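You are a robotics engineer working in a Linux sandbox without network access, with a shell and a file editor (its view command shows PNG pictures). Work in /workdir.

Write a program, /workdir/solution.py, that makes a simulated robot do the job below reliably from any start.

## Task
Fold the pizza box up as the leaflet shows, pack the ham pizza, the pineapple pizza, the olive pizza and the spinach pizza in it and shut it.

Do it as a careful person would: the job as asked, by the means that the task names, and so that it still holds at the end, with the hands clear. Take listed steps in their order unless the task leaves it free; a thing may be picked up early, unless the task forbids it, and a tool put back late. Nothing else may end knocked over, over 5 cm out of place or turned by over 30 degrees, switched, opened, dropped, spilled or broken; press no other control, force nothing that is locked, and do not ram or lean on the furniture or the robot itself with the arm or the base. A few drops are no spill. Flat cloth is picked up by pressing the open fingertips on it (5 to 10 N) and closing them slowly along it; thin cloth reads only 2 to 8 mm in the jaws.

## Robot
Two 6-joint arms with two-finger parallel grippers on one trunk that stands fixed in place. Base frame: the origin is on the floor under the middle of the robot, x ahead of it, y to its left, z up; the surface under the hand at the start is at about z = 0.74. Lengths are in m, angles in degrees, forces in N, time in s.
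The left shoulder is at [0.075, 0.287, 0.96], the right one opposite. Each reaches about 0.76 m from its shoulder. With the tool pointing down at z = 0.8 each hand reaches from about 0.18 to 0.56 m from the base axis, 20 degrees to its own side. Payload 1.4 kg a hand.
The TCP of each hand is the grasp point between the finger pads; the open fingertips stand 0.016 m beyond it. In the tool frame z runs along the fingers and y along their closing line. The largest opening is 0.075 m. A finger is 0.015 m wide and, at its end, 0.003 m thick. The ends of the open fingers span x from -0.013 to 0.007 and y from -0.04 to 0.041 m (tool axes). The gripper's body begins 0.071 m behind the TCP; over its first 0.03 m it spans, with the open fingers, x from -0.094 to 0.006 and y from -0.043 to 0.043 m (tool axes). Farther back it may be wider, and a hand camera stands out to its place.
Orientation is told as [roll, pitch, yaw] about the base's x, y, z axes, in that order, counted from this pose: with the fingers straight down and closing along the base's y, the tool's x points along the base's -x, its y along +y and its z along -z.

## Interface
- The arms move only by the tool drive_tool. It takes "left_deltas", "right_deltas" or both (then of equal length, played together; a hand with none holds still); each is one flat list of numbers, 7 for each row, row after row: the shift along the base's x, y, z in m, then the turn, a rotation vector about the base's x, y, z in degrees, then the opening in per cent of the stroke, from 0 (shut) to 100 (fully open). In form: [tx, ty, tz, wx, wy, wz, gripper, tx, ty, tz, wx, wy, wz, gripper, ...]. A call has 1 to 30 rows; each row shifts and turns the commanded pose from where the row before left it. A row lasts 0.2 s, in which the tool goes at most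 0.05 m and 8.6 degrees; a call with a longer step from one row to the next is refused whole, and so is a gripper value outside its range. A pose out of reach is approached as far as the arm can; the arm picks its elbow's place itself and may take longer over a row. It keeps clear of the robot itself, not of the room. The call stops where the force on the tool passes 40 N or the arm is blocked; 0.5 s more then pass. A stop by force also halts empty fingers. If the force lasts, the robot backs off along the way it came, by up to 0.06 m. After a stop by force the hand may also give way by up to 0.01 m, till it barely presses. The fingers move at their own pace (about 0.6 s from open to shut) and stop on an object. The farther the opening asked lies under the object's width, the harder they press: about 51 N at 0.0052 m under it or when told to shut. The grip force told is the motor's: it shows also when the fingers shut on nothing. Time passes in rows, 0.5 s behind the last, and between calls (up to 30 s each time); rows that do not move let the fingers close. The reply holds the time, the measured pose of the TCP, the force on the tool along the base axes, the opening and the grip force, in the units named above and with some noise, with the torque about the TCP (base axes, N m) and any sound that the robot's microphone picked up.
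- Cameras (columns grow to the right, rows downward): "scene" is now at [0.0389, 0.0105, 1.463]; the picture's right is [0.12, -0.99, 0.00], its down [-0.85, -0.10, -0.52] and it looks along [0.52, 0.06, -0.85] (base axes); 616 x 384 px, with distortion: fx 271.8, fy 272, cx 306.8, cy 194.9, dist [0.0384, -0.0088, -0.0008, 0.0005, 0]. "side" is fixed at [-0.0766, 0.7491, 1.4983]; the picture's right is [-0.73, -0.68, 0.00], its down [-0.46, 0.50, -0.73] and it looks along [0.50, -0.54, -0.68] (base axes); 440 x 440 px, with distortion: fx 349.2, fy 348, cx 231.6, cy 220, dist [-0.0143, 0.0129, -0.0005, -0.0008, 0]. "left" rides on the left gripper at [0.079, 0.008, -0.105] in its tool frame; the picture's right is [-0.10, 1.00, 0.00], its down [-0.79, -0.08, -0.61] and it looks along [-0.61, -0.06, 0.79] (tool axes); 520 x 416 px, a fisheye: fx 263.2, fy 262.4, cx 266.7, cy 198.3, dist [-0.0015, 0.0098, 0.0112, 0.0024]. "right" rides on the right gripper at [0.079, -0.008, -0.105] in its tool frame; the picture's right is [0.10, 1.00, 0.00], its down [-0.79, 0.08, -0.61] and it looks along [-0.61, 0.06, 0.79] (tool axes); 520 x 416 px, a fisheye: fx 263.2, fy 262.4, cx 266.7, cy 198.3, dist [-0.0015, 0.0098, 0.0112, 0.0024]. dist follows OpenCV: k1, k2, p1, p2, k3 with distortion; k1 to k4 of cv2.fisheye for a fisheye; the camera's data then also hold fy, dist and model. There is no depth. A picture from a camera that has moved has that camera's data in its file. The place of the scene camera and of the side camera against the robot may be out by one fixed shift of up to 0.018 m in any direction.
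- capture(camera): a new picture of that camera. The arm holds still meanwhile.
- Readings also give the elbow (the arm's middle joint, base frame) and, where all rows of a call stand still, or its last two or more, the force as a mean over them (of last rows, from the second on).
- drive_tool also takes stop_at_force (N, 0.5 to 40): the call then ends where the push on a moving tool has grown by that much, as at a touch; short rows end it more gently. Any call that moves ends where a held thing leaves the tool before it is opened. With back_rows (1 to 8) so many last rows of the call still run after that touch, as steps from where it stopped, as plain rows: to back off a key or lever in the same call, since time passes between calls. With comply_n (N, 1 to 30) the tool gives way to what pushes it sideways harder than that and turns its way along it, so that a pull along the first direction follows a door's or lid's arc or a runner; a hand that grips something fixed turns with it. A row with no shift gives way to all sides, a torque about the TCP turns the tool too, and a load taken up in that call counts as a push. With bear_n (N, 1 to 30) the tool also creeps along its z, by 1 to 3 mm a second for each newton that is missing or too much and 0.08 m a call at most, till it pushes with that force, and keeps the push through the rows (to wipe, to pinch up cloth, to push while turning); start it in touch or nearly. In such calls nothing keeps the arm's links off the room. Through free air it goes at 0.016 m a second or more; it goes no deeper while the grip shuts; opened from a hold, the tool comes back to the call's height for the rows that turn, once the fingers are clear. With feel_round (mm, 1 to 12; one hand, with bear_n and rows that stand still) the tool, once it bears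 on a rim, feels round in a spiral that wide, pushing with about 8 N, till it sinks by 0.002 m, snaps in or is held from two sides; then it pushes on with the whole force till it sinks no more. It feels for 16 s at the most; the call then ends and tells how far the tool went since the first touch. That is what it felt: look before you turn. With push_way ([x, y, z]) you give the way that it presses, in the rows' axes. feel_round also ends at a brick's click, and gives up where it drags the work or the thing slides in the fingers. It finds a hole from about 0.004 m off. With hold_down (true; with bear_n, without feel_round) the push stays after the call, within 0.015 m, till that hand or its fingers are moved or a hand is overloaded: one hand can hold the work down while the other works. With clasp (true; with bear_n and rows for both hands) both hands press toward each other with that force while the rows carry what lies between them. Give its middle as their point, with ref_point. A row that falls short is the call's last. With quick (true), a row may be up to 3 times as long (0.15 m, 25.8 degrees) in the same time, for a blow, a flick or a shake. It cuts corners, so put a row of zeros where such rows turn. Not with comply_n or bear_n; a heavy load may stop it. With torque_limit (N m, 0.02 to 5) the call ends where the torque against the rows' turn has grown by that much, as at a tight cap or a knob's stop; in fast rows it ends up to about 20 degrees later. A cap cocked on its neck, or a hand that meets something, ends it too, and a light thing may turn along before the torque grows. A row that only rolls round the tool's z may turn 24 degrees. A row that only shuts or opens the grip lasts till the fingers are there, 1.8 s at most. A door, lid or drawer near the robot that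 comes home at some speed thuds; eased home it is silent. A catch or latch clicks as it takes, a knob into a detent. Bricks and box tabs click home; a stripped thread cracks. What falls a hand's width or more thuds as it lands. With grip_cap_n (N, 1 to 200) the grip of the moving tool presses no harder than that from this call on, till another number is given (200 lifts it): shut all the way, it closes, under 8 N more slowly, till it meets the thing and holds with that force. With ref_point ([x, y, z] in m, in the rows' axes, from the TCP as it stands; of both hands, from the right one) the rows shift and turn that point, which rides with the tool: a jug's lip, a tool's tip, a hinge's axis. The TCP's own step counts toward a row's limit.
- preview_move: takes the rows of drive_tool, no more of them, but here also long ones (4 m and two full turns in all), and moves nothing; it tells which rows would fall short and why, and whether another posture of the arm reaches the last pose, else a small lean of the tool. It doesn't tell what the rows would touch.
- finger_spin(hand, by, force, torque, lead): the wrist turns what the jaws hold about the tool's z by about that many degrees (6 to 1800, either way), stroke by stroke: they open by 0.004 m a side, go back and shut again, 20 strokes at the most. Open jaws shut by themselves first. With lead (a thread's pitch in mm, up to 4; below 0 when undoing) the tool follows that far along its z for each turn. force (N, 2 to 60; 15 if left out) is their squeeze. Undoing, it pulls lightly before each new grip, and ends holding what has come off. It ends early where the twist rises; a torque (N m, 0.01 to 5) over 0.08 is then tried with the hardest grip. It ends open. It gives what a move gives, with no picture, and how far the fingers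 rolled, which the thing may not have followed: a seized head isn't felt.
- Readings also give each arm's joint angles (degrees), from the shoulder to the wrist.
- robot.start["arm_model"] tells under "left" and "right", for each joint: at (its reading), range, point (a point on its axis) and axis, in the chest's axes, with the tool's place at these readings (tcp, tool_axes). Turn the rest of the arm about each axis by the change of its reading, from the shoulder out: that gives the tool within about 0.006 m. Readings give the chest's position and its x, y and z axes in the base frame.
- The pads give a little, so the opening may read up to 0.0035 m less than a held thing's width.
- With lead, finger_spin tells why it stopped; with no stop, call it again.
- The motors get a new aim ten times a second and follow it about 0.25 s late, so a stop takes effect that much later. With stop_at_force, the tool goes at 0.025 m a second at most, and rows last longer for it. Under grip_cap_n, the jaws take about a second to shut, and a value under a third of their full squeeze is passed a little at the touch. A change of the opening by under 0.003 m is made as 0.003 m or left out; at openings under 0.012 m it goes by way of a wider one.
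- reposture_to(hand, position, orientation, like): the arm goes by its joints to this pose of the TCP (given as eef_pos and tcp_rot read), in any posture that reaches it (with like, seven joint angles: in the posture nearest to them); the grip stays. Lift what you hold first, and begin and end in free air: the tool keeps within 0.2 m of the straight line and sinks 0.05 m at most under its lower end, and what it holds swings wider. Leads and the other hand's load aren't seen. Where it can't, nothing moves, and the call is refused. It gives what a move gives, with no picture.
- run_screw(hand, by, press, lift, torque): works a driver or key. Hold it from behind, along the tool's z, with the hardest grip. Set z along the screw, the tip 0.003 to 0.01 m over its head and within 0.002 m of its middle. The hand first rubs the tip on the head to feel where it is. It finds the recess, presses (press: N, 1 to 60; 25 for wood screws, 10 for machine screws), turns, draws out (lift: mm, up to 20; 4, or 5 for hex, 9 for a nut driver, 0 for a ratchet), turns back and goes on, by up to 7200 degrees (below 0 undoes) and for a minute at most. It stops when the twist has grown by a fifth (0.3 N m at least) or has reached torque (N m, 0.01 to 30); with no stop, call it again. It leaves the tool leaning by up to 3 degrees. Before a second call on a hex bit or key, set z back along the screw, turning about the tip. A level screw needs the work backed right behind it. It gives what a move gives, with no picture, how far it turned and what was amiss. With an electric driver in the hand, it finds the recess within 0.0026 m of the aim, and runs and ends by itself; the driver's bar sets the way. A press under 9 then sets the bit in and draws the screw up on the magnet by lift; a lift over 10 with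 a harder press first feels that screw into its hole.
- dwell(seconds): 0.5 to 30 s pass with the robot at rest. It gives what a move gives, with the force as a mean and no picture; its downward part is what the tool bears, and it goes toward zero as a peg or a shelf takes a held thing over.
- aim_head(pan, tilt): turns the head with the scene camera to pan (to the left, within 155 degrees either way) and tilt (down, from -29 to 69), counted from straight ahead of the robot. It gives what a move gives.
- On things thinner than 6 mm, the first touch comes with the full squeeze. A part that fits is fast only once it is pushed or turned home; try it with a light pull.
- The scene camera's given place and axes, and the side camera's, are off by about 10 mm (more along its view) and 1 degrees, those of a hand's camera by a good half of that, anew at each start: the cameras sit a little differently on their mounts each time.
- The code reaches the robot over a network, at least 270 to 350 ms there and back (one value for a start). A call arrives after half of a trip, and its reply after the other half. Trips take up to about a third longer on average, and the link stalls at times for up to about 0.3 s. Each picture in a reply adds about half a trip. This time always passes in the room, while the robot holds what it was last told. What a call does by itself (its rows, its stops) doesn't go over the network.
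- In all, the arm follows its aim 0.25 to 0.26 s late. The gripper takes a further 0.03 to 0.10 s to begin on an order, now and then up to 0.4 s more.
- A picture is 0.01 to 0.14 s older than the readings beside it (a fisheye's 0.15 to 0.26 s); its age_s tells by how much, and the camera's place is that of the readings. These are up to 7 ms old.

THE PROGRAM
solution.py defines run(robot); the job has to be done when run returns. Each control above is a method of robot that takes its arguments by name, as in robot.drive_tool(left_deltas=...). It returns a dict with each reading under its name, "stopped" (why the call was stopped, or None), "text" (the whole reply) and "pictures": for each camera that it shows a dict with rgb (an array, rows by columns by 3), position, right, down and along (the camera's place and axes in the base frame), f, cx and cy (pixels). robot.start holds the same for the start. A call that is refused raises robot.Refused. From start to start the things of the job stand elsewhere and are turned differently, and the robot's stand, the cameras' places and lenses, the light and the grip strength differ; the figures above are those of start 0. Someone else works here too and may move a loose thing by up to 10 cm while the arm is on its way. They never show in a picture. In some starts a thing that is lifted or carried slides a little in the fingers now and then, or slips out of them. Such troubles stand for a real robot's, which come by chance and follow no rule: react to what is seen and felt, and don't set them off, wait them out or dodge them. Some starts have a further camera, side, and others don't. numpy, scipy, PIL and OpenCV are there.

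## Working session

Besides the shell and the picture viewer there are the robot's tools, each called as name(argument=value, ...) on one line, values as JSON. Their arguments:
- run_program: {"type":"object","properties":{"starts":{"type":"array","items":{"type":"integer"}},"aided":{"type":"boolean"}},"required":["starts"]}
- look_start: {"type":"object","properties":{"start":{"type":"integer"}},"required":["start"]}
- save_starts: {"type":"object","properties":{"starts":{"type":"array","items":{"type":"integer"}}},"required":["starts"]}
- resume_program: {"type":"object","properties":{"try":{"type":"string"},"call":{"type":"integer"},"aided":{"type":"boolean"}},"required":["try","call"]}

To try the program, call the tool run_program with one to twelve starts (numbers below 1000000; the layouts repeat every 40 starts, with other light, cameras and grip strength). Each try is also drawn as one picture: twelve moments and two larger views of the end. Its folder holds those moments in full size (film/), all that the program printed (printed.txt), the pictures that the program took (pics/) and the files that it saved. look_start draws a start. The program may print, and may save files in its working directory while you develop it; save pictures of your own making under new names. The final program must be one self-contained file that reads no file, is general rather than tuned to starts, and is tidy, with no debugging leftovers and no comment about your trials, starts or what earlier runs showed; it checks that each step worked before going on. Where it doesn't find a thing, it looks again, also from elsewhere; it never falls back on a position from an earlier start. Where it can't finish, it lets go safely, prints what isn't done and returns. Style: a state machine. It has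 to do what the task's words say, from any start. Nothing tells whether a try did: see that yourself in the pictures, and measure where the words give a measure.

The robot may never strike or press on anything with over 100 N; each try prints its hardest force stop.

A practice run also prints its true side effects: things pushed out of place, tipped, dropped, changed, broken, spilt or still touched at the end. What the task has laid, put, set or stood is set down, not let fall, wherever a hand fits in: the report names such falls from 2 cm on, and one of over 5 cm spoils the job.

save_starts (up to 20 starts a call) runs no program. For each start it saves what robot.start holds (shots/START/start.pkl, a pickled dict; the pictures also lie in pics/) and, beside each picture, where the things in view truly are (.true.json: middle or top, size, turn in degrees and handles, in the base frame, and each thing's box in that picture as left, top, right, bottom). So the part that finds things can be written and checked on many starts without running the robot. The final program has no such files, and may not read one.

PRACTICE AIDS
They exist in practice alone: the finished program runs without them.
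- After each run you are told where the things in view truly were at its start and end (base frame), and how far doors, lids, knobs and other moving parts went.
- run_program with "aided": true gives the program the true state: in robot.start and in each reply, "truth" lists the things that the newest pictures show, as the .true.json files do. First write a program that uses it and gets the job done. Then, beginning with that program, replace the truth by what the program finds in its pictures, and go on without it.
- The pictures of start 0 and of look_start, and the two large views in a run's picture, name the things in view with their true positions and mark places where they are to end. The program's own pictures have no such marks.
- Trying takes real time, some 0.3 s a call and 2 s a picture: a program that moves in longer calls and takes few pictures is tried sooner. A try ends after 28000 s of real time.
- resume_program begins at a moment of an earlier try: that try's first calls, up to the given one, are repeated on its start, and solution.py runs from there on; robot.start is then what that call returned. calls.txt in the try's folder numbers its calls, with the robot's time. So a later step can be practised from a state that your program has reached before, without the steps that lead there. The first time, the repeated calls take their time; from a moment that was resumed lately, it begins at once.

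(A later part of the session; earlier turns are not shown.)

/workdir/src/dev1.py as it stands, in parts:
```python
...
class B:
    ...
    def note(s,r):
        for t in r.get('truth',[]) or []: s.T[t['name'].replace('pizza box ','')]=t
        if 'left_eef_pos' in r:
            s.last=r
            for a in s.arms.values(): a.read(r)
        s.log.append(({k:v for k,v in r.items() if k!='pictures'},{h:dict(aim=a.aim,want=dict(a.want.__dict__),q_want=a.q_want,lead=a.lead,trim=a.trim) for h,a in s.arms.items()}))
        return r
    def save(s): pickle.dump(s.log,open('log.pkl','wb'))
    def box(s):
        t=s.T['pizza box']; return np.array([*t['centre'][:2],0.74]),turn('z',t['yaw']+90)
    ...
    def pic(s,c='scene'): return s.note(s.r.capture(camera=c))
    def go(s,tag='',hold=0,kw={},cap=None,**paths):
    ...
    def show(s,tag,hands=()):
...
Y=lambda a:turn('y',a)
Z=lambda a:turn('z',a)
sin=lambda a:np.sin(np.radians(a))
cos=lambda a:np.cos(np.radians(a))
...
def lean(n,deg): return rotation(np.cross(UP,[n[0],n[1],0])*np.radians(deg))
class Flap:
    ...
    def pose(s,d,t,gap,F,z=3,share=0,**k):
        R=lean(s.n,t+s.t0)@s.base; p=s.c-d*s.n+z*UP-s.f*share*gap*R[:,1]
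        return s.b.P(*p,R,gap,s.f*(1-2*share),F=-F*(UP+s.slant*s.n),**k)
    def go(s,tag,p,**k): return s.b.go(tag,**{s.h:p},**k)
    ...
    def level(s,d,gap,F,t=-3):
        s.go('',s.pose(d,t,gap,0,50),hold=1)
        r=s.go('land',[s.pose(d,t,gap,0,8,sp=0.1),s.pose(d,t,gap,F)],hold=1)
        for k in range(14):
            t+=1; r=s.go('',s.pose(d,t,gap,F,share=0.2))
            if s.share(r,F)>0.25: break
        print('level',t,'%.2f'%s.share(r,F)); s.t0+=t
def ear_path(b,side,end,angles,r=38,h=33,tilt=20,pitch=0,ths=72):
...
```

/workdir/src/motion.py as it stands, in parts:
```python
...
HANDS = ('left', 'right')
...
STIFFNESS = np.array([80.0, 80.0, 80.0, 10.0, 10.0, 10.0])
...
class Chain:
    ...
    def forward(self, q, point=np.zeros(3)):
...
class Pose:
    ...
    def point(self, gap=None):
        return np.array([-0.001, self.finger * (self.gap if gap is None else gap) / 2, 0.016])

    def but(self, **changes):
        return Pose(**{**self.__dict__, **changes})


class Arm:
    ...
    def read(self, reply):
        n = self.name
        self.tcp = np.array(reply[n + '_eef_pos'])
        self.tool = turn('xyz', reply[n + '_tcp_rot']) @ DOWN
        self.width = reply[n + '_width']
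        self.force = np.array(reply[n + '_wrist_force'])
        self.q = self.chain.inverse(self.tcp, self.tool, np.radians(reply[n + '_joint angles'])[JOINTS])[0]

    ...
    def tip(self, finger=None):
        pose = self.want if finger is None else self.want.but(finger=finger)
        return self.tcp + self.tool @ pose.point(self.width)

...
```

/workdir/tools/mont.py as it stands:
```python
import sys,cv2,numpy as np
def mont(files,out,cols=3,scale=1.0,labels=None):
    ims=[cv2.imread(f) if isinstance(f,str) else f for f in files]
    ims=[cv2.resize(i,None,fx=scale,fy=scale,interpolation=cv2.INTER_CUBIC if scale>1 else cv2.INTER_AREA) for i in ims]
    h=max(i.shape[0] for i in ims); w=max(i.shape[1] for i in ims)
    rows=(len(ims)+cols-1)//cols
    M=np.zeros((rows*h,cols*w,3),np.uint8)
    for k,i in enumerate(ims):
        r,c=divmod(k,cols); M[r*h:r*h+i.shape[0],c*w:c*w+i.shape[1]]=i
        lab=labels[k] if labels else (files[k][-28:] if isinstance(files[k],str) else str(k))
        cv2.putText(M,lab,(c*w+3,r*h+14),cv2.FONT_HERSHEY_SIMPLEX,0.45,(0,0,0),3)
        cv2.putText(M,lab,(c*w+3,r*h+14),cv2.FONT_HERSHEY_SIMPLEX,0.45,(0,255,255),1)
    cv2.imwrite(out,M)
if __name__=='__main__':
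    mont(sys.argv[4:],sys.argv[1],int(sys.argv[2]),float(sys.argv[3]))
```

resume_program(try="020_start0", call=49, aided=true)

```text
start 0: the program ran to its end; ended at 336 s after 16 calls; force stops 0; side effects: none; picture: runs/030_start0/film.png
truly, at the start (base frame, m): pizza box middle [0.373, 0.142, 0.741], turned -92.0 degrees; ham pizza middle [0.41, -0.065, 0.759], turned 70.0 degrees; pizza box inside top [0.374, 0.142, 0.743], turned -92.0 degrees; pineapple pizza middle [0.379, -0.15, 0.759], turned 140.0 degrees; olive pizza middle [0.494, -0.096, 0.759], turned -150.0 degrees; spinach pizza middle [0.463, -0.181, 0.759], turned -80.0 degrees; small beech board middle [0.437, -0.123, 0.745], turned 70.0 degrees; pizza box right front ear middle [0.254, 0.028, 0.741], turned to -0.0 degrees (shut 90.0, open 0.0); pizza box front wall middle [0.26, 0.146, 0.741], turned to -0.0 degrees (shut 90.0, open 0.0); pizza box wall top middle [0.232, 0.147, 0.741], turned to -0.0 degrees (shut 90.0, open 0.0); pizza box inner wall middle [0.205, 0.148, 0.741], turned to 0.0 degrees (shut 90.0, open 0.0); pizza box right side middle [0.369, 0.024, 0.741], turned to 0.0 degrees (shut 90.0, open 0.0); pizza box left front ear middle [0.262, 0.264, 0.741], turned to -0.0 degrees (shut 90.0, open 0.0); pizza box left side middle [0.376, 0.261, 0.741], turned to 0.0 degrees (shut 90.0, open 0.0); napkin middle [0.536, -0.398, 0.759], its own corners [[0.519, -0.476, 0.741], [0.457, -0.378, 0.741], [0.627, -0.301, 0.741], [0.66, -0.479, 0.741]], 32% lying open; pizza box right back ear middle [0.482, 0.021, 0.741], turned to 0.0 degrees (shut 90.0, open 0.0)
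truly, at the end (base frame, m): pizza box middle [0.376, 0.145, 0.742], turned -92.0 degrees; ham pizza middle [0.41, -0.067, 0.759], turned 70.0 degrees; pizza box inside top [0.378, 0.145, 0.743], turned -92.0 degrees; pineapple pizza middle [0.379, -0.151, 0.759], turned 140.0 degrees; olive pizza middle [0.494, -0.097, 0.759], turned -150.0 degrees; spinach pizza middle [0.464, -0.182, 0.759], turned -80.0 degrees; pizza box right side middle [0.373, 0.047, 0.765], turned to 80.9 degrees (shut 90.0, open 0.0); pizza box right front ear middle [0.258, 0.05, 0.765], turned to -1.1 degrees (shut 90.0, open 0.0); pizza box front wall middle [0.263, 0.148, 0.742], turned to 0.3 degrees (shut 90.0, open 0.0); pizza box wall top middle [0.236, 0.149, 0.742], turned to -0.0 degrees (shut 90.0, open 0.0); pizza box right back ear middle [0.486, 0.043, 0.765], turned to -1.1 degrees (shut 90.0, open 0.0); small beech board middle [0.437, -0.124, 0.745], turned 70.0 degrees; pizza box inner wall middle [0.209, 0.15, 0.742], turned to -0.0 degrees (shut 90.0, open 0.0); pizza box back wall middle [0.489, 0.141, 0.742], turned to -0.0 degrees (shut 90.0, open 0.0); pizza box left side middle [0.379, 0.246, 0.765], turned to 73.3 degrees (shut 90.0, open 0.0); pizza box left front ear middle [0.264, 0.249, 0.764], turned to -0.5 degrees (shut 90.0, open 0.0)
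truly, parts that move: pizza box right front ear turns from 90 (shut) to 0 (open) degrees: -0 at the start, -4.8 to -0 on the way, -1.1 at the end; pizza box front wall turns from 90 (shut) to 0 (open) degrees: -0 at the start, -0 to 0.3 on the way, 0.3 at the end; pizza box wall top turns from 90 (shut) to 0 (open) degrees: -0 at the start, -0 to -0 on the way, -0 at the end; pizza box inner wall turns from 90 (shut) to 0 (open) degrees: 0 at the start, 0 to 0 on the way, -0 at the end; pizza box right side turns from 90 (shut) to 0 (open) degrees: 0 at the start, 0 to 137.5 on the way, 80.9 at the end; pizza box left front ear turns from 90 (shut) to 0 (open) degrees: -0 at the start, -0.6 to -0 on the way, -0.5 at the end; pizza box left side turns from 90 (shut) to 0 (open) degrees: 0 at the start, 0 to 73.4 on the way, 73.3 at the end; pizza box right back ear turns from 90 (shut) to 0 (open) degrees: 0 at the start, -4.8 to 0 on the way, -1.1 at the end
50 held | 374 141 741 -1 ls=73 rbe=-4 rfe=-4 rs=137 
51 open L[-52 -80 2] e[-2 -14 -1] F[1 -1 -28] M[-9 0 2] w75/0 | 374 141 741 -1 rs=81 rbe=0 rfe=0 
52 shut L[-54 -74 1] e[-4 -8 -2] F[2 6 -26] M[-1 0 0] w22/0 | 374 141 741 -1 rs=113 
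53 held | 374 141 741 -1 rbe=-2 rfe=-2 rs=136 
54 open L[-51 -81 2] e[-1 -14 -1] F[3 -2 -27] M[-8 0 2] w74/0 | 374 142 741 -1 rs=81 rbe=0 rfe=0 
55 shut L[-54 -76 1] e[-4 -9 -2] F[0 8 -25] M[-1 -1 1] w32/0 | 374 142 741 -1 rs=100 
56 held | 375 142 741 -1 rs=134 
57 open L[-51 -82 2] e[0 -15 -1] F[3 -2 -27] M[-8 0 2] w75/0 | 375 142 741 -1 rs=81 
58 shut L[-54 -78 0] e[-3 -10 -3] F[1 5 -25] M[-2 1 -1] w28/0 | 375 143 741 -1 rs=102 
59 held | 375 143 742 -1 rs=127 
60 open L[-50 -86 2] e[1 -16 -1] F[4 -2 -27] M[-8 0 2] w75/0 | 376 144 741 -2 rs=81 
61 off L[-48 -74 98] e[3 -3 -2] F[1 -1 3] M[1 0 1] w75/0 | 376 145 742 -2  
62 free | 376 145 742 -2  
63 free | 376 145 742 -2  
64 free | 376 145 742 -2  
65 end | 376 145 742 -2
```

```bash
cd /workdir; for n in 024 027 028; do echo "== $n"; sed -n '/^def run/,$p' runs/${n}_start0/solution.py; cut -c1-170 runs/${n}_start0/printed.txt; done
```

```text
== 024
def run(robot):
    b=B(robot,('021_start0',52)); b.frame=b.box(); P=b.P
    for side,w,o in ((1,'left','right'),(-1,'right','left')):
        hold=lambda z,F=0:P(0,-side*30,z,lean((0,-side),25),F=(0,0,-F))
        b.go('',**{o:hold(100),w:P(0,side*170,110,lean((0,side),20))})
        b.go('',**{o:[hold(8),hold(3,12)]},hold=1)
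        for end in (-1,1):
            E=lambda a:ear_path(b,side,end,a,pitch=-15 if end>0 else 0)
            p=E([-20])[0]
            b.go('',**{w:[p.but(place=p.place+[0,0,0.05],speed=0.15),p]},hold=1)
            b.go('150',**{w:E([0,30,60,90,120,145 if end<0 else 135])},hold=1)
            ps=[p.but(push=np.zeros(3),speed=0.12) for p in E([110,80,55])]
            b.go('off',**{w:ps+[ps[-1].but(place=ps[-1].place+[0,0,0.06])]})
        b.go('',**{o:[hold(3),hold(100)],w:P(0,side*170,110,lean((0,side),20))})
    b.pic()
    b.go('',left=[P(0,0,100),P(0,0,8),P(0,0,3,F=(0,0,-10))],hold=1)
    b.go('drag',left=[P(0,0,3,F=(4,0,-10)),P(22,0,3,F=(4,0,-10),sp=0.05)],hold=1)
    b.go('up',left=[P(22,0,3),P(22,0,100)])
    b.frame=b.box()
    f=Flap(b,'left',(-141,25),(-1,0),48,yaw=-90,pitch=-25); F=27; d=15
    b.go('',left=f.pose(d+40,-10,71,0,z=100))
    f.level(d,71,F)
    f.go('shut',f.pose(d,0,48+d,F,share=0.2,grip=True),cap=18,hold=3)
    w=1000*f.a.width
    f.go('roll',f.pose(d,-32,w-3,F,grip=True),cap=18)
    f.go('off',[f.pose(d,-15,70,5),f.pose(d,-5,75,0,z=12)],hold=1,cap=200)
    R=lambda t:lean((-1,0),t+f.t0)@f.base
    hold=lambda z,F=0:P(5,-35,z,lean((0,-1),28),F=(0,0,-F))
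    b.go('hold',right=[hold(100),hold(8),hold(3,18)],left=P(-197,25,12,R(4),60,-1),hold=1)
    b.pic('left')
    b.go('low',left=P(-197,25,1,R(4),60,-1,sp=0.05),hold=1)
    b.go('touch',left=P(-188,25,1,R(4),60,-1,F=(8,0,0),sp=0.05),hold=1)
    for hs,dep,N in (((15,8,8),8,8),((30,12,10),10,6),((45,16,12),14,2),((60,22,16),16,0)):
        p,t=chain(*hs,45)
        r=np.array([-cos(sum(hs)),0,sin(sum(hs))])
        b.go('lift%d'%hs[0],left=P(*(p+[0,25,-dep]),R(4 if hs[0]<40 else 12),60,-1,F=-N*r+2*t,sp=0.06))
    b.pic()
    b.save()
56 150 L[-69 73 45] e[-5 2 1] F[7 1 -2] M[0 1 -1] w0/38 | 375 141 741 -1 lfe=148 ls=91 rs=71 
57 off L[-110 82 101] e[11 -1 1] F[1 3 3] M[-1 0 -1] w0/38 | 375 141 741 -1 lfe=77 ls=74 
59 150 L[66 77 41] e[0 4 -2] F[-7 1 0] M[0 -1 -1] w0/38 | 375 141 741 -1 lbe=149 ls=81 
60 off L[123 81 101] e[8 2 0] F[1 1 2] M[-1 1 -1] w0/38 | 375 141 741 -1 lbe=76 ls=71 
65 150 R[-64 -73 46] e[-1 -2 3] F[8 6 -2] M[0 1 1] w0/36 | 375 141 741 -1 rfe=143 rs=88 
66 off R[-115 -77 100] e[7 7 1] F[0 1 3] M[-1 0 -1] w0/36 | 375 141 741 -1 rfe=74 rs=72 
68 150 R[66 -77 41] e[0 -5 -2] F[-8 -6 0] M[0 -1 0] w0/36 | 375 141 741 -1 rbe=150 rs=77 
69 off R[123 -80 99] e[8 -1 -2] F[2 1 3] M[0 1 1] w0/35 | 375 141 741 -1 rbe=78 rs=70 
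73 drag L[2 4 2] e[-1 3 -1] F[11 -2 -11] M[0 0 -1] w0/38 | 394 140 741 -1  
74 up L[11 0 98] e[8 -1 -2] F[1 0 3] M[1 1 0] w0/38 | 394 140 741 -1  
STOP None ["left hand out of reach, approached as far as the arm can: row 5 (row 5: the arm would meet the robot's body; short by 0.013 m and 3.0 degrees)"]
77 land L[-136 29 5] e[-10 4 2] F[3 -3 -14] M[0 4 0] w71/0 | 394 140 742 -1  
== 027
def run(robot):
    b=B(robot,('026_start0',85)); b.frame=b.box(); P=b.P
    f=Flap(b,'left',(-141,25),(-1,0),48,yaw=-90,pitch=0); F=23; d=19; f.slant=0.15; f.t0=1
    f.go('',f.pose(d,-2,75,0,z=12))
    f.go('land',f.pose(d,-1,75,F),hold=1)
    f.go('shut',f.pose(d,-1,66,F,grip=True),cap=12,hold=4)
    f.go('roll',f.pose(d,-40,54,F,grip=True),cap=12)
    f.go('off',[f.pose(d,-15,70,5),f.pose(d,-3,75,0,z=12)],hold=1,cap=200)
    R=lambda t,s=-15:lean((-1,0),t)@Z(-90)@Y(s)
    hold=lambda z,F=0:P(5,-35,z,lean((0,-1),28),F=(0,0,-F))
    b.go('',left=P(-190,20,10,R(0),70,-1))
    b.go('hold',right=[hold(100),hold(8),hold(3,18)],hold=1)
    b.pic('left')
    for hs,dep,N in (((0,10,25),16,3),((15,12,28),16,3),((30,12,30),16,2),((50,14,32),16,1),((70,16,36),14,0),((88,22,42),11,0)):
        p,t=chain(*hs,45)
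        r=np.array([-cos(sum(hs)),0,sin(sum(hs))])
        if sum(hs)>95: p=chain(*hs,32)[0]-2*t; dep=0
        b.go('lift%d'%hs[0],left=P(*(p+[0,20,-dep]),R(0),60,-1,F=-N*r+2*t,sp=0.06))
    b.pic()
    b.go('off',left=[P(-140,20,75,R(0),60,-1),P(-140,20,115,R(0),60,-1)],hold=1)
    b.pic()
    b.save()
STOP None ["left hand out of reach, approached as far as the arm can: row 3 (row 3: the arm would meet the robot's body; short by 0.006 m and 1.0 degrees)"]
87 land L[-126 26 2] e[-4 1 -1] F[2 0 -9] M[0 1 0] w73/0 | 392 140 742 -1 iw=8 lbe=76 lfe=76 ls=71 rbe=78 rfe=74 rs=68 
== 028
def run(robot):
    b=B(robot,('026_start0',85)); b.frame=b.box(); P=b.P
    b.go('',left=[P(-122,0,90,Z(-90),75,1),P(0,0,90,Z(-45)),P(0,0,8,Z(-45)),P(0,0,3,Z(-45),F=(0,0,-10))],hold=1)
    b.go('drag',left=[P(0,0,3,Z(-45),F=(4,0,-10)),P(28,0,3,Z(-45),F=(4,0,-10),sp=0.05)],hold=1)
    b.go('up',left=[P(28,0,3,Z(-45)),P(28,0,90,Z(-45))])
    b.frame=b.box()
    b.go('',left=P(-122,25,90,Z(-90),75,1))
    f=Flap(b,'left',(-141,25),(-1,0),48,yaw=-90,pitch=0); F=23; d=19; f.slant=0.15; f.t0=1
    f.go('',f.pose(d,-2,75,0,z=12))
    f.go('land',f.pose(d,-1,75,F),hold=1)
    f.go('shut',f.pose(d,-1,66,F,grip=True),cap=12,hold=4)
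    f.go('roll',f.pose(d,-40,54,F,grip=True),cap=12)
    f.go('off',[f.pose(d,-15,70,5),f.pose(d,-3,75,0,z=12)],hold=1,cap=200)
    R=lambda t,s=-15:lean((-1,0),t)@Z(-90)@Y(s)
    hold=lambda z,F=0:P(0,-40,z,lean((0,-1),28),F=(0,0,-F))
    b.go('',left=P(-190,20,10,R(0),70,-1))
    b.go('hold',right=[hold(100),hold(8),hold(3,18)],hold=1)
    b.pic('left')
    for hs,dep,N in (((0,10,25),16,3),((15,12,28),16,3),((30,12,30),16,2),((50,14,32),16,1),((70,16,36),14,0),((88,22,42),11,0)):
        p,t=chain(*hs,45)
        r=np.array([-cos(sum(hs)),0,sin(sum(hs))])
        if sum(hs)>95: p=chain(*hs,32)[0]-2*t; dep=0
        b.go('lift%d'%hs[0],left=P(*(p+[0,20,-dep]),R(0),60,-1,F=-N*r+2*t,sp=0.06))
    b.pic()
    b.go('off',left=[P(-140,20,75,R(0),60,-1),P(-140,20,115,R(0),60,-1)],hold=1)
    b.pic()
    b.save()
87 drag L[4 4 2] e[-1 2 -1] F[13 -2 -11] M[0 0 -1] w0/40 | 415 138 741 0 iw=8 lbe=76 lfe=76 ls=71 rbe=77 rfe=74 rs=68 
88 up L[14 -1 88] e[10 -3 -2] F[2 0 2] M[1 0 0] w0/40 | 416 138 741 0  
91 land L[-127 27 1] e[-5 2 -2] F[3 -1 -27] M[0 9 1] w74/0 | 416 138 742 0  
92 shut L[-127 27 1] e[-5 2 -2] F[7 1 -23] M[0 8 0] w64/13 | 416 138 742 0 iw=9 wt=2 
93 roll L[-124 27 2] e[-2 2 -1] F[9 -2 -23] M[1 3 0] w54/6 | 416 138 742 0 iw=56 wt=10 
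94 off L[-124 25 10] e[-2 0 -2] F[-5 2 2] M[0 -1 0] w73/0 | 416 138 742 0 iw=25 wt=2 
96 hold R[-7 -46 0] e[-7 -6 -3] F[-2 0 -22] M[0 2 0] w0/36 | 416 138 741 0  
98 lift0 L[-182 21 13] e[-2 1 0] F[7 -2 2] M[1 0 0] w60/2 | 416 138 741 0 iw=29 wt=3 
99 lift15 L[-166 21 36] e[2 1 -2] F[5 0 4] M[1 0 0] w60/2 | 416 138 741 0 fw=6 iw=45 wt=10 
100 lift30 L[-148 21 54] e[2 1 -3] F[4 0 4] M[0 1 0] w60/1 | 416 138 741 0 fw=19 iw=50 wt=12 
101 lift50 L[-123 21 72] e[-2 1 -4] F[8 -1 1] M[0 1 -1] w60/1 | 416 138 741 0 fw=42 iw=45 wt=11 
102 lift70 L[-95 21 80] e[-5 1 -1] F[8 -3 -2] M[0 0 0] w60/2 | 416 138 741 0 fw=64 iw=46 lfe=79 ls=70 rfe=77 rs=67 
103 lift88 L[-64 21 75] e[-3 1 2] F[7 -1 -4] M[0 -1 -1] w60/0 | 416 138 741 0 fw=85 iw=50 lfe=93 rfe=95 wt=12 
105 off L[-134 17 116] e[6 -3 1] F[0 -2 3] M[1 1 1] w60/0 | 416 138 741 0 fw=42 iw=26 lfe=77 rfe=74 wt=3 
```

```bash
cd /workdir && cat > src/dev2.py <<'E'

def chain(fw,wt,iw,s):
    d=lambda a:np.array([-cos(a),0,sin(a)]); a=fw+wt+iw
    return np.array([-89,0,1.5])+48*d(fw)+7*d(fw+wt)+s*d(a),np.array([sin(a),0,cos(a)])
def wait(b,t):
    b.note(b.r.dwell(seconds=t))
def overfold(b,f,F=25,d=30,cap=13,phi=38,t=14):
    f.go('',f.pose(d,-3,75,0,z=70))
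    f.go('land',[f.pose(d,-3,75,0,z=10),f.pose(d,-3,75,F)],hold=1)
    f.go('shut',[f.pose(d,-3,55,F,grip=True),f.pose(d,-phi,20,F,grip=True)],cap=cap,hold=2)
    wait(b,t); b.show('held',[f.h])
    f.go('off',[f.pose(d,-25,50,5),f.pose(d,-5,75,0,z=10),f.pose(d,0,75,0,z=100)],cap=200)
def ears(b,t=8,ths=80):
    P=b.P
    for side,w,o in ((1,'left','right'),(-1,'right','left')):
        hold=lambda z,F=0:P(0,-side*30,z,lean((0,-side),25),F=(0,0,-F))
        b.go('',**{o:hold(100),w:P(0,side*170,110,lean((0,side),20))})
        b.go('',**{o:[hold(8),hold(3,12)]},hold=1)
        for end in (-1,1):
            E=lambda a:ear_path(b,side,end,a,pitch=-15 if end>0 else 0,ths=ths)
            p=E([-25])[0]
            b.go('',**{w:[p.but(place=p.place+[0,0,0.05],speed=0.15),p]},hold=1)
            b.go('150',**{w:E([0,30,60,90,120,145 if end<0 else 135])},hold=1)
            wait(b,t)
            ps=[p.but(push=np.zeros(3),speed=0.12) for p in E([110,80,55])]
            b.go('off',**{w:ps+[ps[-1].but(place=ps[-1].place+[0,0,0.06])]})
        b.go('',**{o:[hold(3),hold(100)],w:P(0,side*170,110,lean((0,side),20))})
def drag(b,du,R=np.eye(3),u=0,v=0):
    P=b.P; s=np.sign(du)
    b.go('',left=[P(u,v,100,R),P(u,v,8,R),P(u,v,3,R,F=(0,0,-10))],hold=1)
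    b.go('drag',left=[P(u,v,3,R,F=(4*s,0,-10)),P(u+du+3*s,v,3,R,F=(4*s,0,-10),sp=0.05)],hold=1)
    b.go('up',left=[P(u+du,v,3,R),P(u+du,v,100,R)])
    b.frame=b.box()
def prebend(b):
    P=b.P
    b.go('',left=P(-122,25,90,Z(-90),75,1))
    f=Flap(b,'left',(-141,25),(-1,0),48,yaw=-90,pitch=0); F=23; d=15; f.slant=0.15
    f.level(d,71,F)
    f.go('shut',f.pose(d,0,48+d,F,share=0.2,grip=True),cap=16,hold=3)
    w=1000*f.a.width
    f.go('roll',f.pose(d,-32,w-3,F,grip=True),cap=16)
    f.go('off',[f.pose(d,-15,70,5),f.pose(d,-3,75,0,z=12)],hold=1,cap=200)
    d=19
    f.go('land',f.pose(d,-2,75,F),hold=1)
    f.go('shut',f.pose(d,-2,66,F,grip=True),cap=12,hold=4)
    f.go('roll',f.pose(d,-40,54,F,grip=True),cap=12)
    f.go('off',[f.pose(d,-15,70,5),f.pose(d,-3,75,0,z=12)],hold=1,cap=200)
    return f
E
cat > build.sh <<'E'
cat src/motion.py src/dev1.py src/dev2.py exp.py > solution.py
E
cat > exp.py <<'E'
def run(robot):
    b=B(robot,('030_start0',65)); b.frame=b.box(); P=b.P
    f=Flap(b,'left',(0,94),(0,1),48)
    overfold(b,f)
    b.pic(); b.frame=b.box()
    ears(b)
    b.pic(); b.frame=b.box()
    drag(b,418-1000*b.frame[0][0],Z(-45))
    f=prebend(b)
    R=lambda t,s=-15:lean((-1,0),t)@Z(-90)@Y(s)
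    hold=lambda z,F=0:P(0,-40,z,lean((0,-1),28),F=(0,0,-F))
    b.go('',left=P(-190,20,10,R(0),70,-1))
    b.go('hold',right=[hold(100),hold(8),hold(3,18)],hold=1)
    for hs,dep,N in (((0,10,25),16,3),((15,12,28),16,3),((30,12,30),16,2),((50,14,32),16,1),((70,16,36),14,0),((88,22,42),11,0)):
        p,t=chain(*hs,45)
        r=np.array([-cos(sum(hs)),0,sin(sum(hs))])
        if sum(hs)>95: p=chain(*hs,32)[0]-2*t; dep=0
        b.go('lift%d'%hs[0],left=P(*(p+[0,20,-dep]),R(0),60,-1,F=-N*r+2*t,sp=0.06))
    b.go('off',left=[P(-140,20,75,R(0),60,-1),P(-140,20,115,R(0),60,-1)],hold=1)
    R=Z(-90)@Y(-15)
    Q=lambda x,z,gap,F=(0,0),**k:P(-89+x,15,z,R,gap,1,F=(F[0],0,F[1]),sp=0.06,**k)
    b.go('',left=[Q(-72,115,30),Q(-72,66,30)],hold=1)
    b.go('a',left=[Q(-50,70,30,(2,1)),Q(-25,77,36,(2,1)),Q(0,79,40,(3,-1))])
    b.go('b',left=[Q(20,73,40,(2,-3)),Q(31,63,40,(1,-4))])
    b.go('c',left=[Q(33,52,39,(0,-5)),Q(32,43,37,(-1,-5))])
    b.pic('left')
    b.go('d',left=[Q(28,34,32,(-1,-4))])
    b.go('e',left=[Q(23,26,27,(0,-3))])
    b.go('f',left=[Q(15,20,18,(0,-2))])
    b.pic('left')
    b.go('g',left=[Q(8.5,17,10,(0,0),grip=True)],hold=3,cap=30)
    b.pic('left')
    b.go('open',left=[Q(20,17,35)],hold=2,cap=200)
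    b.go('up',left=[Q(20,100,35)],hold=2,cap=200)
    b.pic()
    b.save()
E
sh build.sh
```

```text
(no output)
```

resume_program(try="030_start0", call=65, aided=true)

```text
start 0: the program ran to its end; ended at 521 s after 70 calls; force stops 0; side effects: pizza box is still touched; picture: runs/031_start0/film.png
truly, at the start (base frame, m): pizza box middle [0.373, 0.142, 0.741], turned -92.0 degrees; ham pizza middle [0.41, -0.065, 0.759], turned 70.0 degrees; pizza box inside top [0.374, 0.142, 0.743], turned -92.0 degrees; pineapple pizza middle [0.379, -0.15, 0.759], turned 140.0 degrees; olive pizza middle [0.494, -0.096, 0.759], turned -150.0 degrees; spinach pizza middle [0.463, -0.181, 0.759], turned -80.0 degrees; small beech board middle [0.437, -0.123, 0.745], turned 70.0 degrees; pizza box right front ear middle [0.254, 0.028, 0.741], turned to -0.0 degrees (shut 90.0, open 0.0); pizza box front wall middle [0.26, 0.146, 0.741], turned to -0.0 degrees (shut 90.0, open 0.0); pizza box wall top middle [0.232, 0.147, 0.741], turned to -0.0 degrees (shut 90.0, open 0.0); pizza box inner wall middle [0.205, 0.148, 0.741], turned to 0.0 degrees (shut 90.0, open 0.0); pizza box right side middle [0.369, 0.024, 0.741], turned to 0.0 degrees (shut 90.0, open 0.0); pizza box left front ear middle [0.262, 0.264, 0.741], turned to -0.0 degrees (shut 90.0, open 0.0); pizza box left side middle [0.376, 0.261, 0.741], turned to 0.0 degrees (shut 90.0, open 0.0); napkin middle [0.536, -0.398, 0.759], its own corners [[0.519, -0.476, 0.741], [0.457, -0.378, 0.741], [0.627, -0.301, 0.741], [0.66, -0.479, 0.741]], 32% lying open; pizza box right back ear middle [0.482, 0.021, 0.741], turned to 0.0 degrees (shut 90.0, open 0.0)
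truly, at the end (base frame, m): pizza box middle [0.412, 0.139, 0.741], turned -92.0 degrees; ham pizza middle [0.41, -0.067, 0.759], turned 70.0 degrees; pizza box inside top [0.413, 0.139, 0.743], turned -92.0 degrees; pineapple pizza middle [0.379, -0.151, 0.759], turned 140.0 degrees; olive pizza middle [0.494, -0.097, 0.759], turned -150.0 degrees; spinach pizza middle [0.464, -0.182, 0.759], turned -80.0 degrees; pizza box right side middle [0.407, 0.041, 0.765], turned to 78.5 degrees (shut 90.0, open 0.0); pizza box inner wall middle [0.295, 0.144, 0.81], turned to 32.2 degrees (shut 90.0, open 0.0); pizza box wall top middle [0.293, 0.144, 0.783], turned to 13.7 degrees (shut 90.0, open 0.0); pizza box right front ear middle [0.317, 0.073, 0.771], turned to 79.1 degrees (shut 90.0, open 0.0); pizza box right back ear middle [0.495, 0.064, 0.77], turned to 89.2 degrees (shut 90.0, open 0.0); pizza box left front ear middle [0.323, 0.214, 0.771], turned to 79.0 degrees (shut 90.0, open 0.0); pizza box front wall middle [0.308, 0.144, 0.761], turned to 53.4 degrees (shut 90.0, open 0.0); pizza box back wall middle [0.525, 0.135, 0.741], turned to 0.1 degrees (shut 90.0, open 0.0); pizza box left side middle [0.416, 0.238, 0.765], turned to 78.2 degrees (shut 90.0, open 0.0); pizza box left back ear middle [0.528, 0.232, 0.765], turned to 3.2 degrees (shut 90.0, open 0.0)
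truly, parts that move: pizza box right front ear turns from 90 (shut) to 0 (open) degrees: -0 at the start, -4.8 to 122.7 on the way, 79.1 at the end; pizza box front wall turns from 90 (shut) to 0 (open) degrees: -0 at the start, -0.2 to 96.6 on the way, 53.4 at the end; pizza box wall top turns from 90 (shut) to 0 (open) degrees: -0 at the start, -0.1 to 30.2 on the way, 13.7 at the end; pizza box inner wall turns from 90 (shut) to 0 (open) degrees: 0 at the start, 0 to 59.5 on the way, 32.2 at the end; pizza box right side turns from 90 (shut) to 0 (open) degrees: 0 at the start, 0 to 137.5 on the way, 78.5 at the end; pizza box left front ear turns from 90 (shut) to 0 (open) degrees: -0 at the start, -2.3 to 119.2 on the way, 79 at the end; pizza box left side turns from 90 (shut) to 0 (open) degrees: 0 at the start, 0 to 135.3 on the way, 78.2 at the end; pizza box right back ear turns from 90 (shut) to 0 (open) degrees: 0 at the start, -4.8 to 153.6 on the way, 89.2 at the end
8 1] e[-5 3 -2] F[9 2 -26] M[0 6 -1] w61/13 | 411 139 742 -2  
107 roll L[-128 28 2] e[-3 3 -1] F[9 0 -24] M[1 6 0] w58/10 | 411 139 742 -2 iw=27 wt=16 
108 off L[-125 25 11] e[0 0 -1] F[-5 2 3] M[0 -1 0] w75/0 | 411 139 742 -2 iw=7 wt=0 
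109 land L[-127 28 0] e[-6 3 -3] F[4 0 -28] M[0 9 1] w75/0 | 411 139 742 -2  
110 shut L[-127 28 1] e[-6 3 -2] F[8 0 -24] M[0 9 -1] w64/13 | 411 139 742 -2 iw=8 wt=2 
111 roll L[-123 28 2] e[-2 3 -1] F[7 -2 -24] M[1 4 0] w55/7 | 411 139 742 -2 iw=52 lfe=11 ls=72 wt=12 
112 off L[-123 25 11] e[-2 0 -1] F[-4 2 2] M[0 -1 1] w75/0 | 411 139 742 -2 iw=23 wt=2 
114 hold R[-7 -48 0] e[-8 -8 -3] F[4 6 -22] M[0 3 0] w0/39 | 411 139 741 -2  
115 lift0 L[-183 21 11] e[-3 1 -1] F[6 0 3] M[0 0 0] w60/2 | 411 139 741 -2 iw=26 wt=3 
116 lift15 L[-165 21 35] e[1 1 -3] F[5 0 5] M[1 0 0] w60/2 | 411 139 741 -2 fw=4 iw=46 lfe=14 ls=59 wt=11 
117 lift30 L[-150 22 53] e[-1 1 -4] F[5 1 6] M[-1 1 0] w60/1 | 411 139 741 -2 fw=16 iw=50 lfe=26 ls=45 wt=13 
118 lift50 L[-130 22 71] e[-9 2 -5] F[9 0 1] M[0 1 -1] w60/1 | 411 139 741 -2 fw=36 iw=45 lfe=44 ls=41 rfe=72 rs=79 wt=12 
119 lift70 L[-105 22 80] e[-15 2 -1] F[9 -1 -1] M[0 -1 -1] w60/2 | 411 139 741 -2 fw=54 iw=46 lfe=66 ls=48 rfe=77 rs=75 wt=13 
120 lift88 L[-70 22 76] e[-10 2 3] F[7 -3 -4] M[0 -2 -1] w60/0 | 411 139 741 -2 fw=76 iw=56 lfe=87 ls=65 rfe=85 rs=74 wt=15 
121 off L[-135 17 116] e[4 -3 1] F[0 -2 4] M[1 1 0] w60/0 | 411 139 741 -2 fw=34 iw=27 lfe=56 ls=66 rfe=72 wt=4 
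123 a L[-79 14 80] e[9 -1 1] F[8 -2 0] M[-1 1 -1] w38/0 | 411 139 741 -2 fw=79 iw=44 lfe=86 ls=63 rfe=86 rs=73 wt=10 
124 b L[-55 14 66] e[2 -1 3] F[7 -1 -7] M[-1 1 -1] w38/0 | 411 139 741 -2 fw=96 iw=54 lfe=110 ls=73 rfe=112 rs=74 wt=14 
125 c L[-54 14 62] e[2 -1 19] F[4 0 -24] M[-1 4 0] w38/0 | 411 139 741 -2 fw=97 iw=56 lfe=113 ls=74 rfe=115 rs=73 wt=15 
127 d L[-55 14 57] e[5 -1 23] F[3 -2 -27] M[-1 4 0] w32/0 | 411 139 741 -2 iw=58 lfe=115 ls=75 rfe=117 rs=74 wt=17 
128 e L[-56 13 55] e[9 -2 29] F[4 -3 -30] M[-1 4 1] w27/0 | 411 139 741 -2 fw=96 iw=60 lfe=116 ls=76 rfe=118 rs=75 wt=19 
129 f L[-58 14 53] e[15 -1 33] F[4 -4 -33] M[-1 -1 1] w19/8 | 411 139 741 -2 iw=59 lfe=117 rs=76 wt=22 
131 g L[-69 12 52] e[11 -3 35] F[4 -3 -34] M[-1 -1 1] w0/19 | 412 139 741 -2 iw=54 lfe=119 ls=78 rfe=120 rs=77 wt=28 
133 open L[-35 12 57] e[34 -3 40] F[0 -3 -28] M[-1 -5 1] w35/0 | 412 139 741 -2 fw=95 rfe=119 rs=78 wt=30 
134 up L[-67 15 101] e[2 0 1] F[0 -1 2] M[0 1 0] w35/0 | 412 139 741 -2 fw=53 iw=32 lfe=79 rfe=79 wt=14
```

```bash
cd /workdir && head -32 runs/031_start0/printed.txt | cut -c1-170; python - <<'E'
import sys,glob; sys.path.insert(0,'tools')
from mont import mont
f=sorted(glob.glob('runs/031_start0/pics/*_left.png'))
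print(f)
mont(f,'tmp/m.png',3,1.0)
E
```

```text
67 land L[-7 69 1] e[-7 5 -2] F[5 0 -29] M[11 2 -1] w75/0 | 376 145 741 -2 ls=73 rs=81 
68 shut L[-7 64 1] e[-7 0 -2] F[4 -4 -27] M[2 0 1] w34/0 | 376 145 741 -2 ls=113 
69 held L[-6 80 5] e[-6 16 2] F[2 -3 -23] M[-4 1 0] w3/14 | 376 145 741 -2 lbe=-2 lfe=-2 ls=135 
70 off L[10 68 97] e[9 1 -3] F[1 1 2] M[0 1 0] w75/0 | 376 142 741 -1 ls=79 lbe=0 lfe=0 
75 150 L[-120 82 39] e[-50 17 -1] F[15 -2 -3] M[0 0 -1] w0/39 | 381 141 741 -2 lfe=25 ls=95 
77 off L[-121 77 97] e[10 2 -1] F[0 1 2] M[-1 0 -1] w0/39 | 382 141 741 -3 lfe=11 ls=79 
79 150 L[74 90 37] e[14 21 -3] F[-7 -2 1] M[0 1 0] w0/39 | 381 141 741 -2 ls=100 
81 off L[114 83 97] e[9 5 -1] F[1 0 2] M[-1 1 0] w0/39 | 383 142 741 -3 lbe=3 lfe=10 ls=80 
86 150 R[-87 -76 43] e[-18 -8 3] F[8 5 -3] M[0 -1 0] w0/39 | 384 142 741 -3 ls=79 rfe=114 rs=91 
88 off R[-121 -76 100] e[6 7 2] F[0 1 3] M[-1 1 0] w0/39 | 384 142 741 -3 rfe=72 rs=81 
90 150 R[64 -68 39] e[4 -4 0] F[-9 -7 0] M[0 -1 -1] w0/40 | 384 142 741 -3 rbe=154 rs=91 
92 off R[116 -71 95] e[7 0 -4] F[1 1 3] M[0 1 1] w0/39 | 384 142 741 -3 rbe=90 rs=80 
96 drag L[8 3 2] e[-1 1 -1] F[13 -2 -11] M[1 0 0] w0/39 | 412 139 741 -2 rbe=89 rfe=71 
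97 up L[14 -1 96] e[8 -2 -4] F[1 0 3] M[1 0 0] w0/39 | 412 139 741 -2  
100 land L[-130 28 1] e[-4 3 -2] F[3 2 -28] M[0 8 -1] w70/0 | 412 139 742 -2  
level 2 0.49
106 shut L[-142 28 1] e[-5 3 -2] F[9 2 -26] M[0 6 -1] w61/13 | 411 139 742 -2  
107 roll L[-128 28 2] e[-3 3 -1] F[9 0 -24] M[1 6 0] w58/10 | 411 139 742 -2 iw=27 wt=16 
108 off L[-125 25 11] e[0 0 -1] F[-5 2 3] M[0 -1 0] w75/0 | 411 139 742 -2 iw=7 wt=0 
109 land L[-127 28 0] e[-6 3 -3] F[4 0 -28] M[0 9 1] w75/0 | 411 139 742 -2  
110 shut L[-127 28 1] e[-6 3 -2] F[8 0 -24] M[0 9 -1] w64/13 | 411 139 742 -2 iw=8 wt=2 
111 roll L[-123 28 2] e[-2 3 -1] F[7 -2 -24] M[1 4 0] w55/7 | 411 139 742 -2 iw=52 lfe=11 ls=72 wt=12 
112 off L[-123 25 11] e[-2 0 -1] F[-4 2 2] M[0 -1 1] w75/0 | 411 139 742 -2 iw=23 wt=2 
114 hold R[-7 -48 0] e[-8 -8 -3] F[4 6 -22] M[0 3 0] w0/39 | 411 139 741 -2  
115 lift0 L[-183 21 11] e[-3 1 -1] F[6 0 3] M[0 0 0] w60/2 | 411 139 741 -2 iw=26 wt=3 
116 lift15 L[-165 21 35] e[1 1 -3] F[5 0 5] M[1 0 0] w60/2 | 411 139 741 -2 fw=4 iw=46 lfe=14 ls=59 wt=11 
117 lift30 L[-150 22 53] e[-1 1 -4] F[5 1 6] M[-1 1 0] w60/1 | 411 139 741 -2 fw=16 iw=50 lfe=26 ls=45 wt=13 
118 lift50 L[-130 22 71] e[-9 2 -5] F[9 0 1] M[0 1 -1] w60/1 | 411 139 741 -2 fw=36 iw=45 lfe=44 ls=41 rfe=72 rs=79 wt=12 
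119 lift70 L[-105 22 80] e[-15 2 -1] F[9 -1 -1] M[0 -1 -1] w60/2 | 411 139 741 -2 fw=54 iw=46 lfe=66 ls=48 rfe=77 rs=75 wt=13 
120 lift88 L[-70 22 76] e[-10 2 3] F[7 -3 -4] M[0 -2 -1] w60/0 | 411 139 741 -2 fw=76 iw=56 lfe=87 ls=65 rfe=85 rs=74 wt=15 
121 off L[-135 17 116] e[4 -3 1] F[0 -2 4] M[1 1 0] w60/0 | 411 139 741 -2 fw=34 iw=27 lfe=56 ls=66 rfe=72 wt=4 
123 a L[-79 14 80] e[9 -1 1] F[8 -2 0] M[-1 1 -1] w38/0 | 411 139 741 -2 fw=79 iw=44 lfe=86 ls=63 rfe=86 rs=73 wt=10 
['runs/031_start0/pics/161_left.png', 'runs/031_start0/pics/165_left.png', 'runs/031_start0/pics/167_left.png']
```

View /workdir/tmp/m.png

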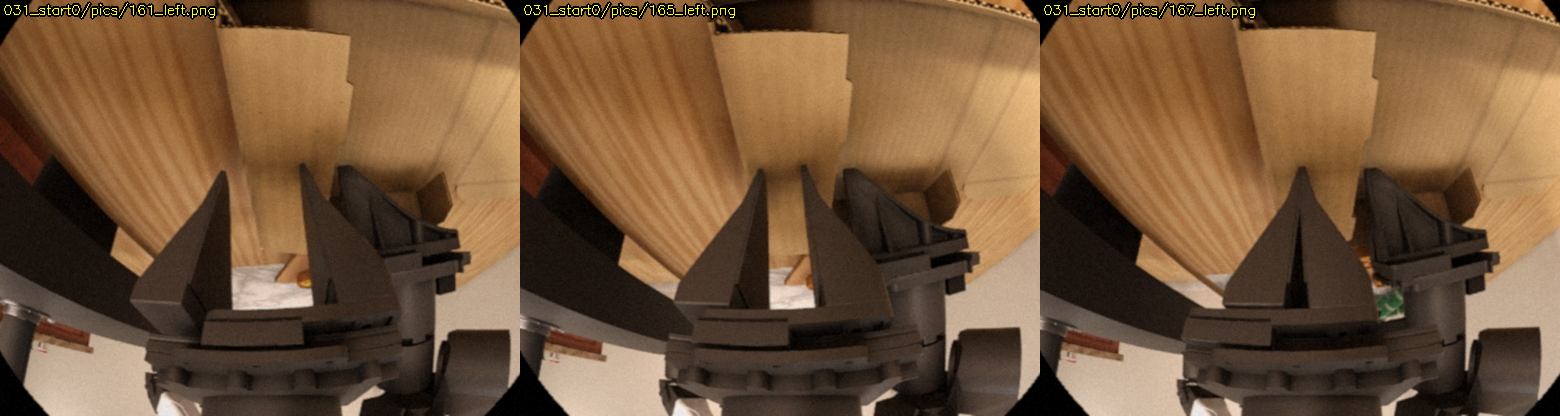

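```bash
cd /workdir
python - <<'E'
s=open('src/dev2.py').read()
i=s.index('def ears'); j=s.index('def drag')
s=s[:i]+'''def ear_pose(b,side,end,a,ths=82,**k):
    r=np.interp(a,[30,100],[42,37]); h=np.interp(a,[30,100],[13,30]); tilt=np.interp(a,[30,100],[35,20])
    return ear_path(b,side,end,[a],r,h,tilt,-15 if end>0 else 0,ths)[0].but(**k)
def ears(b,t=8,sides=(1,-1)):
    P=b.P
    for side in sides:
        w,o=HANDS[::side]
        hold=lambda z,F=0:P(0,-side*30,z,lean((0,-side),25),F=(0,0,-F))
        b.go('',**{o:hold(100),w:P(0,side*170,110,lean((0,side),30))})
        b.go('',**{o:[hold(8),hold(3,12)]},hold=1)
        for end in (-1,1):
            E=lambda a:[ear_pose(b,side,end,x) for x in a]
            p=E([-22])[0]
            b.go('',**{w:[p.but(place=p.place+[0,0,0.07],speed=0.15),p]},hold=1)
            b.go('30',**{w:E([0,30])})
            b.go('150',**{w:E([60,90,120,140 if end<0 else 125])},hold=1)
            wait(b,t)
            ps=[p.but(push=np.zeros(3),speed=0.12) for p in E([110,85,65])]
            b.go('off',**{w:ps+[ps[-1].but(place=ps[-1].place+[0,0,0.07])]})
        b.go('',**{o:[hold(3),hold(100)],w:P(0,side*170,110,lean((0,side),20))})
def servo(b,tag,hand,poses,limit=15,tol=2.5,tries=3,**k):
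    a=b.arms[hand]; extra=getattr(a,'extra',np.zeros(3))
    for p in poses:
        for i in range(tries):
            b.go('',**{hand:p.but(push=p.push+extra)},**k)
            e=p.place-a.tip()
            J=a.chain.forward(a.q,p.point())[2][:3]
            if np.linalg.norm(e)<tol/1000: break
            extra=extra+0.8*np.linalg.solve((J/STIFFNESS)@J.T,e)
            extra*=min(1,limit/np.linalg.norm(extra))
        b.show(tag+' %d x%s'%(i,np.round(b.frame[1].T@extra).astype(int)),[hand])
    a.extra=extra
'''+s[j:]
open('src/dev2.py','w').write(s)
E
cat > exp.py <<'E'
def run(robot):
    b=B(robot,('031_start0',71)); b.frame=b.box(); P=b.P
    ears(b)
    b.pic(); b.frame=b.box()
    drag(b,422-1000*b.frame[0][0],Z(-45))
    f=prebend(b)
    F=23; d=28
    f.go('land',f.pose(d,-2,75,F),hold=1)
    f.go('shut',f.pose(d,-2,62,F,grip=True),cap=13,hold=4)
    f.go('roll',f.pose(d,-20,45,F,grip=True),cap=13)
    f.go('roll',f.pose(d,-42,24,F,grip=True),cap=13,hold=2)
    wait(b,12); b.show('held',['left']); b.pic('left')
    f.go('off',[f.pose(d,-25,50,5),f.pose(d,-5,75,0,z=10),f.pose(d,0,75,0,z=80)],cap=200)
    b.pic('left')
    b.save()
E
sh build.sh
```

```text
(no output)
```

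resume_program(try="031_start0", call=71, aided=true)

```text
start 0: the program ran to its end; ended at 371 s after 3 calls; force stops 0; side effects: pizza box is still touched; picture: runs/032_start0/film.png
truly, at the start (base frame, m): pizza box middle [0.373, 0.142, 0.741], turned -92.0 degrees; ham pizza middle [0.41, -0.065, 0.759], turned 70.0 degrees; pizza box inside top [0.374, 0.142, 0.743], turned -92.0 degrees; pineapple pizza middle [0.379, -0.15, 0.759], turned 140.0 degrees; olive pizza middle [0.494, -0.096, 0.759], turned -150.0 degrees; spinach pizza middle [0.463, -0.181, 0.759], turned -80.0 degrees; small beech board middle [0.437, -0.123, 0.745], turned 70.0 degrees; pizza box right front ear middle [0.254, 0.028, 0.741], turned to -0.0 degrees (shut 90.0, open 0.0); pizza box front wall middle [0.26, 0.146, 0.741], turned to -0.0 degrees (shut 90.0, open 0.0); pizza box wall top middle [0.232, 0.147, 0.741], turned to -0.0 degrees (shut 90.0, open 0.0); pizza box inner wall middle [0.205, 0.148, 0.741], turned to 0.0 degrees (shut 90.0, open 0.0); pizza box right side middle [0.369, 0.024, 0.741], turned to 0.0 degrees (shut 90.0, open 0.0); pizza box left front ear middle [0.262, 0.264, 0.741], turned to -0.0 degrees (shut 90.0, open 0.0); pizza box left side middle [0.376, 0.261, 0.741], turned to 0.0 degrees (shut 90.0, open 0.0); napkin middle [0.536, -0.398, 0.759], its own corners [[0.519, -0.476, 0.741], [0.457, -0.378, 0.741], [0.627, -0.301, 0.741], [0.66, -0.479, 0.741]], 32% lying open; pizza box right back ear middle [0.482, 0.021, 0.741], turned to 0.0 degrees (shut 90.0, open 0.0)
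truly, at the end (base frame, m): pizza box middle [0.376, 0.142, 0.741], turned -91.0 degrees; ham pizza middle [0.41, -0.067, 0.759], turned 70.0 degrees; pizza box inside top [0.378, 0.142, 0.743], turned -91.0 degrees; pineapple pizza middle [0.379, -0.151, 0.759], turned 140.0 degrees; olive pizza middle [0.494, -0.097, 0.759], turned -150.0 degrees; spinach pizza middle [0.464, -0.182, 0.759], turned -80.0 degrees; pizza box left front ear middle [0.264, 0.244, 0.765], turned to -1.2 degrees (shut 90.0, open 0.0); pizza box right side middle [0.374, 0.044, 0.765], turned to 80.7 degrees (shut 90.0, open 0.0); pizza box front wall middle [0.263, 0.145, 0.742], turned to 0.3 degrees (shut 90.0, open 0.0); pizza box right front ear middle [0.259, 0.046, 0.765], turned to -1.0 degrees (shut 90.0, open 0.0); pizza box back wall middle [0.49, 0.139, 0.741], turned to 0.0 degrees (shut 90.0, open 0.0); pizza box left side middle [0.379, 0.24, 0.765], turned to 79.3 degrees (shut 90.0, open 0.0); pizza box right back ear middle [0.486, 0.04, 0.765], turned to -1.1 degrees (shut 90.0, open 0.0); pizza box wall top middle [0.236, 0.145, 0.742], turned to -0.0 degrees (shut 90.0, open 0.0); pizza box inner wall middle [0.209, 0.146, 0.742], turned to -0.0 degrees (shut 90.0, open 0.0); pizza box left back ear middle [0.492, 0.238, 0.765], turned to -1.2 degrees (shut 90.0, open 0.0)
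truly, parts that move: pizza box right front ear turns from 90 (shut) to 0 (open) degrees: -0 at the start, -1.1 to -0 on the way, -1 at the end; pizza box front wall turns from 90 (shut) to 0 (open) degrees: -0 at the start, -0 to 0.3 on the way, 0.3 at the end; pizza box wall top turns from 90 (shut) to 0 (open) degrees: -0 at the start, -0 to -0 on the way, -0 at the end; pizza box inner wall turns from 90 (shut) to 0 (open) degrees: 0 at the start, 0 to 0 on the way, -0 at the end; pizza box right side turns from 90 (shut) to 0 (open) degrees: 0 at the start, 0 to 80.9 on the way, 80.7 at the end; pizza box left front ear turns from 90 (shut) to 0 (open) degrees: -0 at the start, -2.3 to -0 on the way, -1.2 at the end; pizza box left side turns from 90 (shut) to 0 (open) degrees: 0 at the start, 0 to 135.3 on the way, 79.3 at the end; pizza box right back ear turns from 90 (shut) to 0 (open) degrees: 0 at the start, -1.1 to 0 on the way, -1.1 at the end
STOP None ["left hand out of reach, approached as far as the arm can: row 9 (row 9: the arm would meet the robot's body; short by 0.004 m and 0.0 degrees)"]
74  L[-125 122 28] e[-4 2 17] F[0 0 -2] M[-1 -1 0] w0/39 | 376 142 741 -1 ls=79 rs=81
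```

```bash
cd /workdir && sed -i 's/tilt,-15 if end>0 else 0,ths/tilt,-15 if end>0 else 12,ths/' src/dev2.py && sh build.sh
```

```text
(no output)
```

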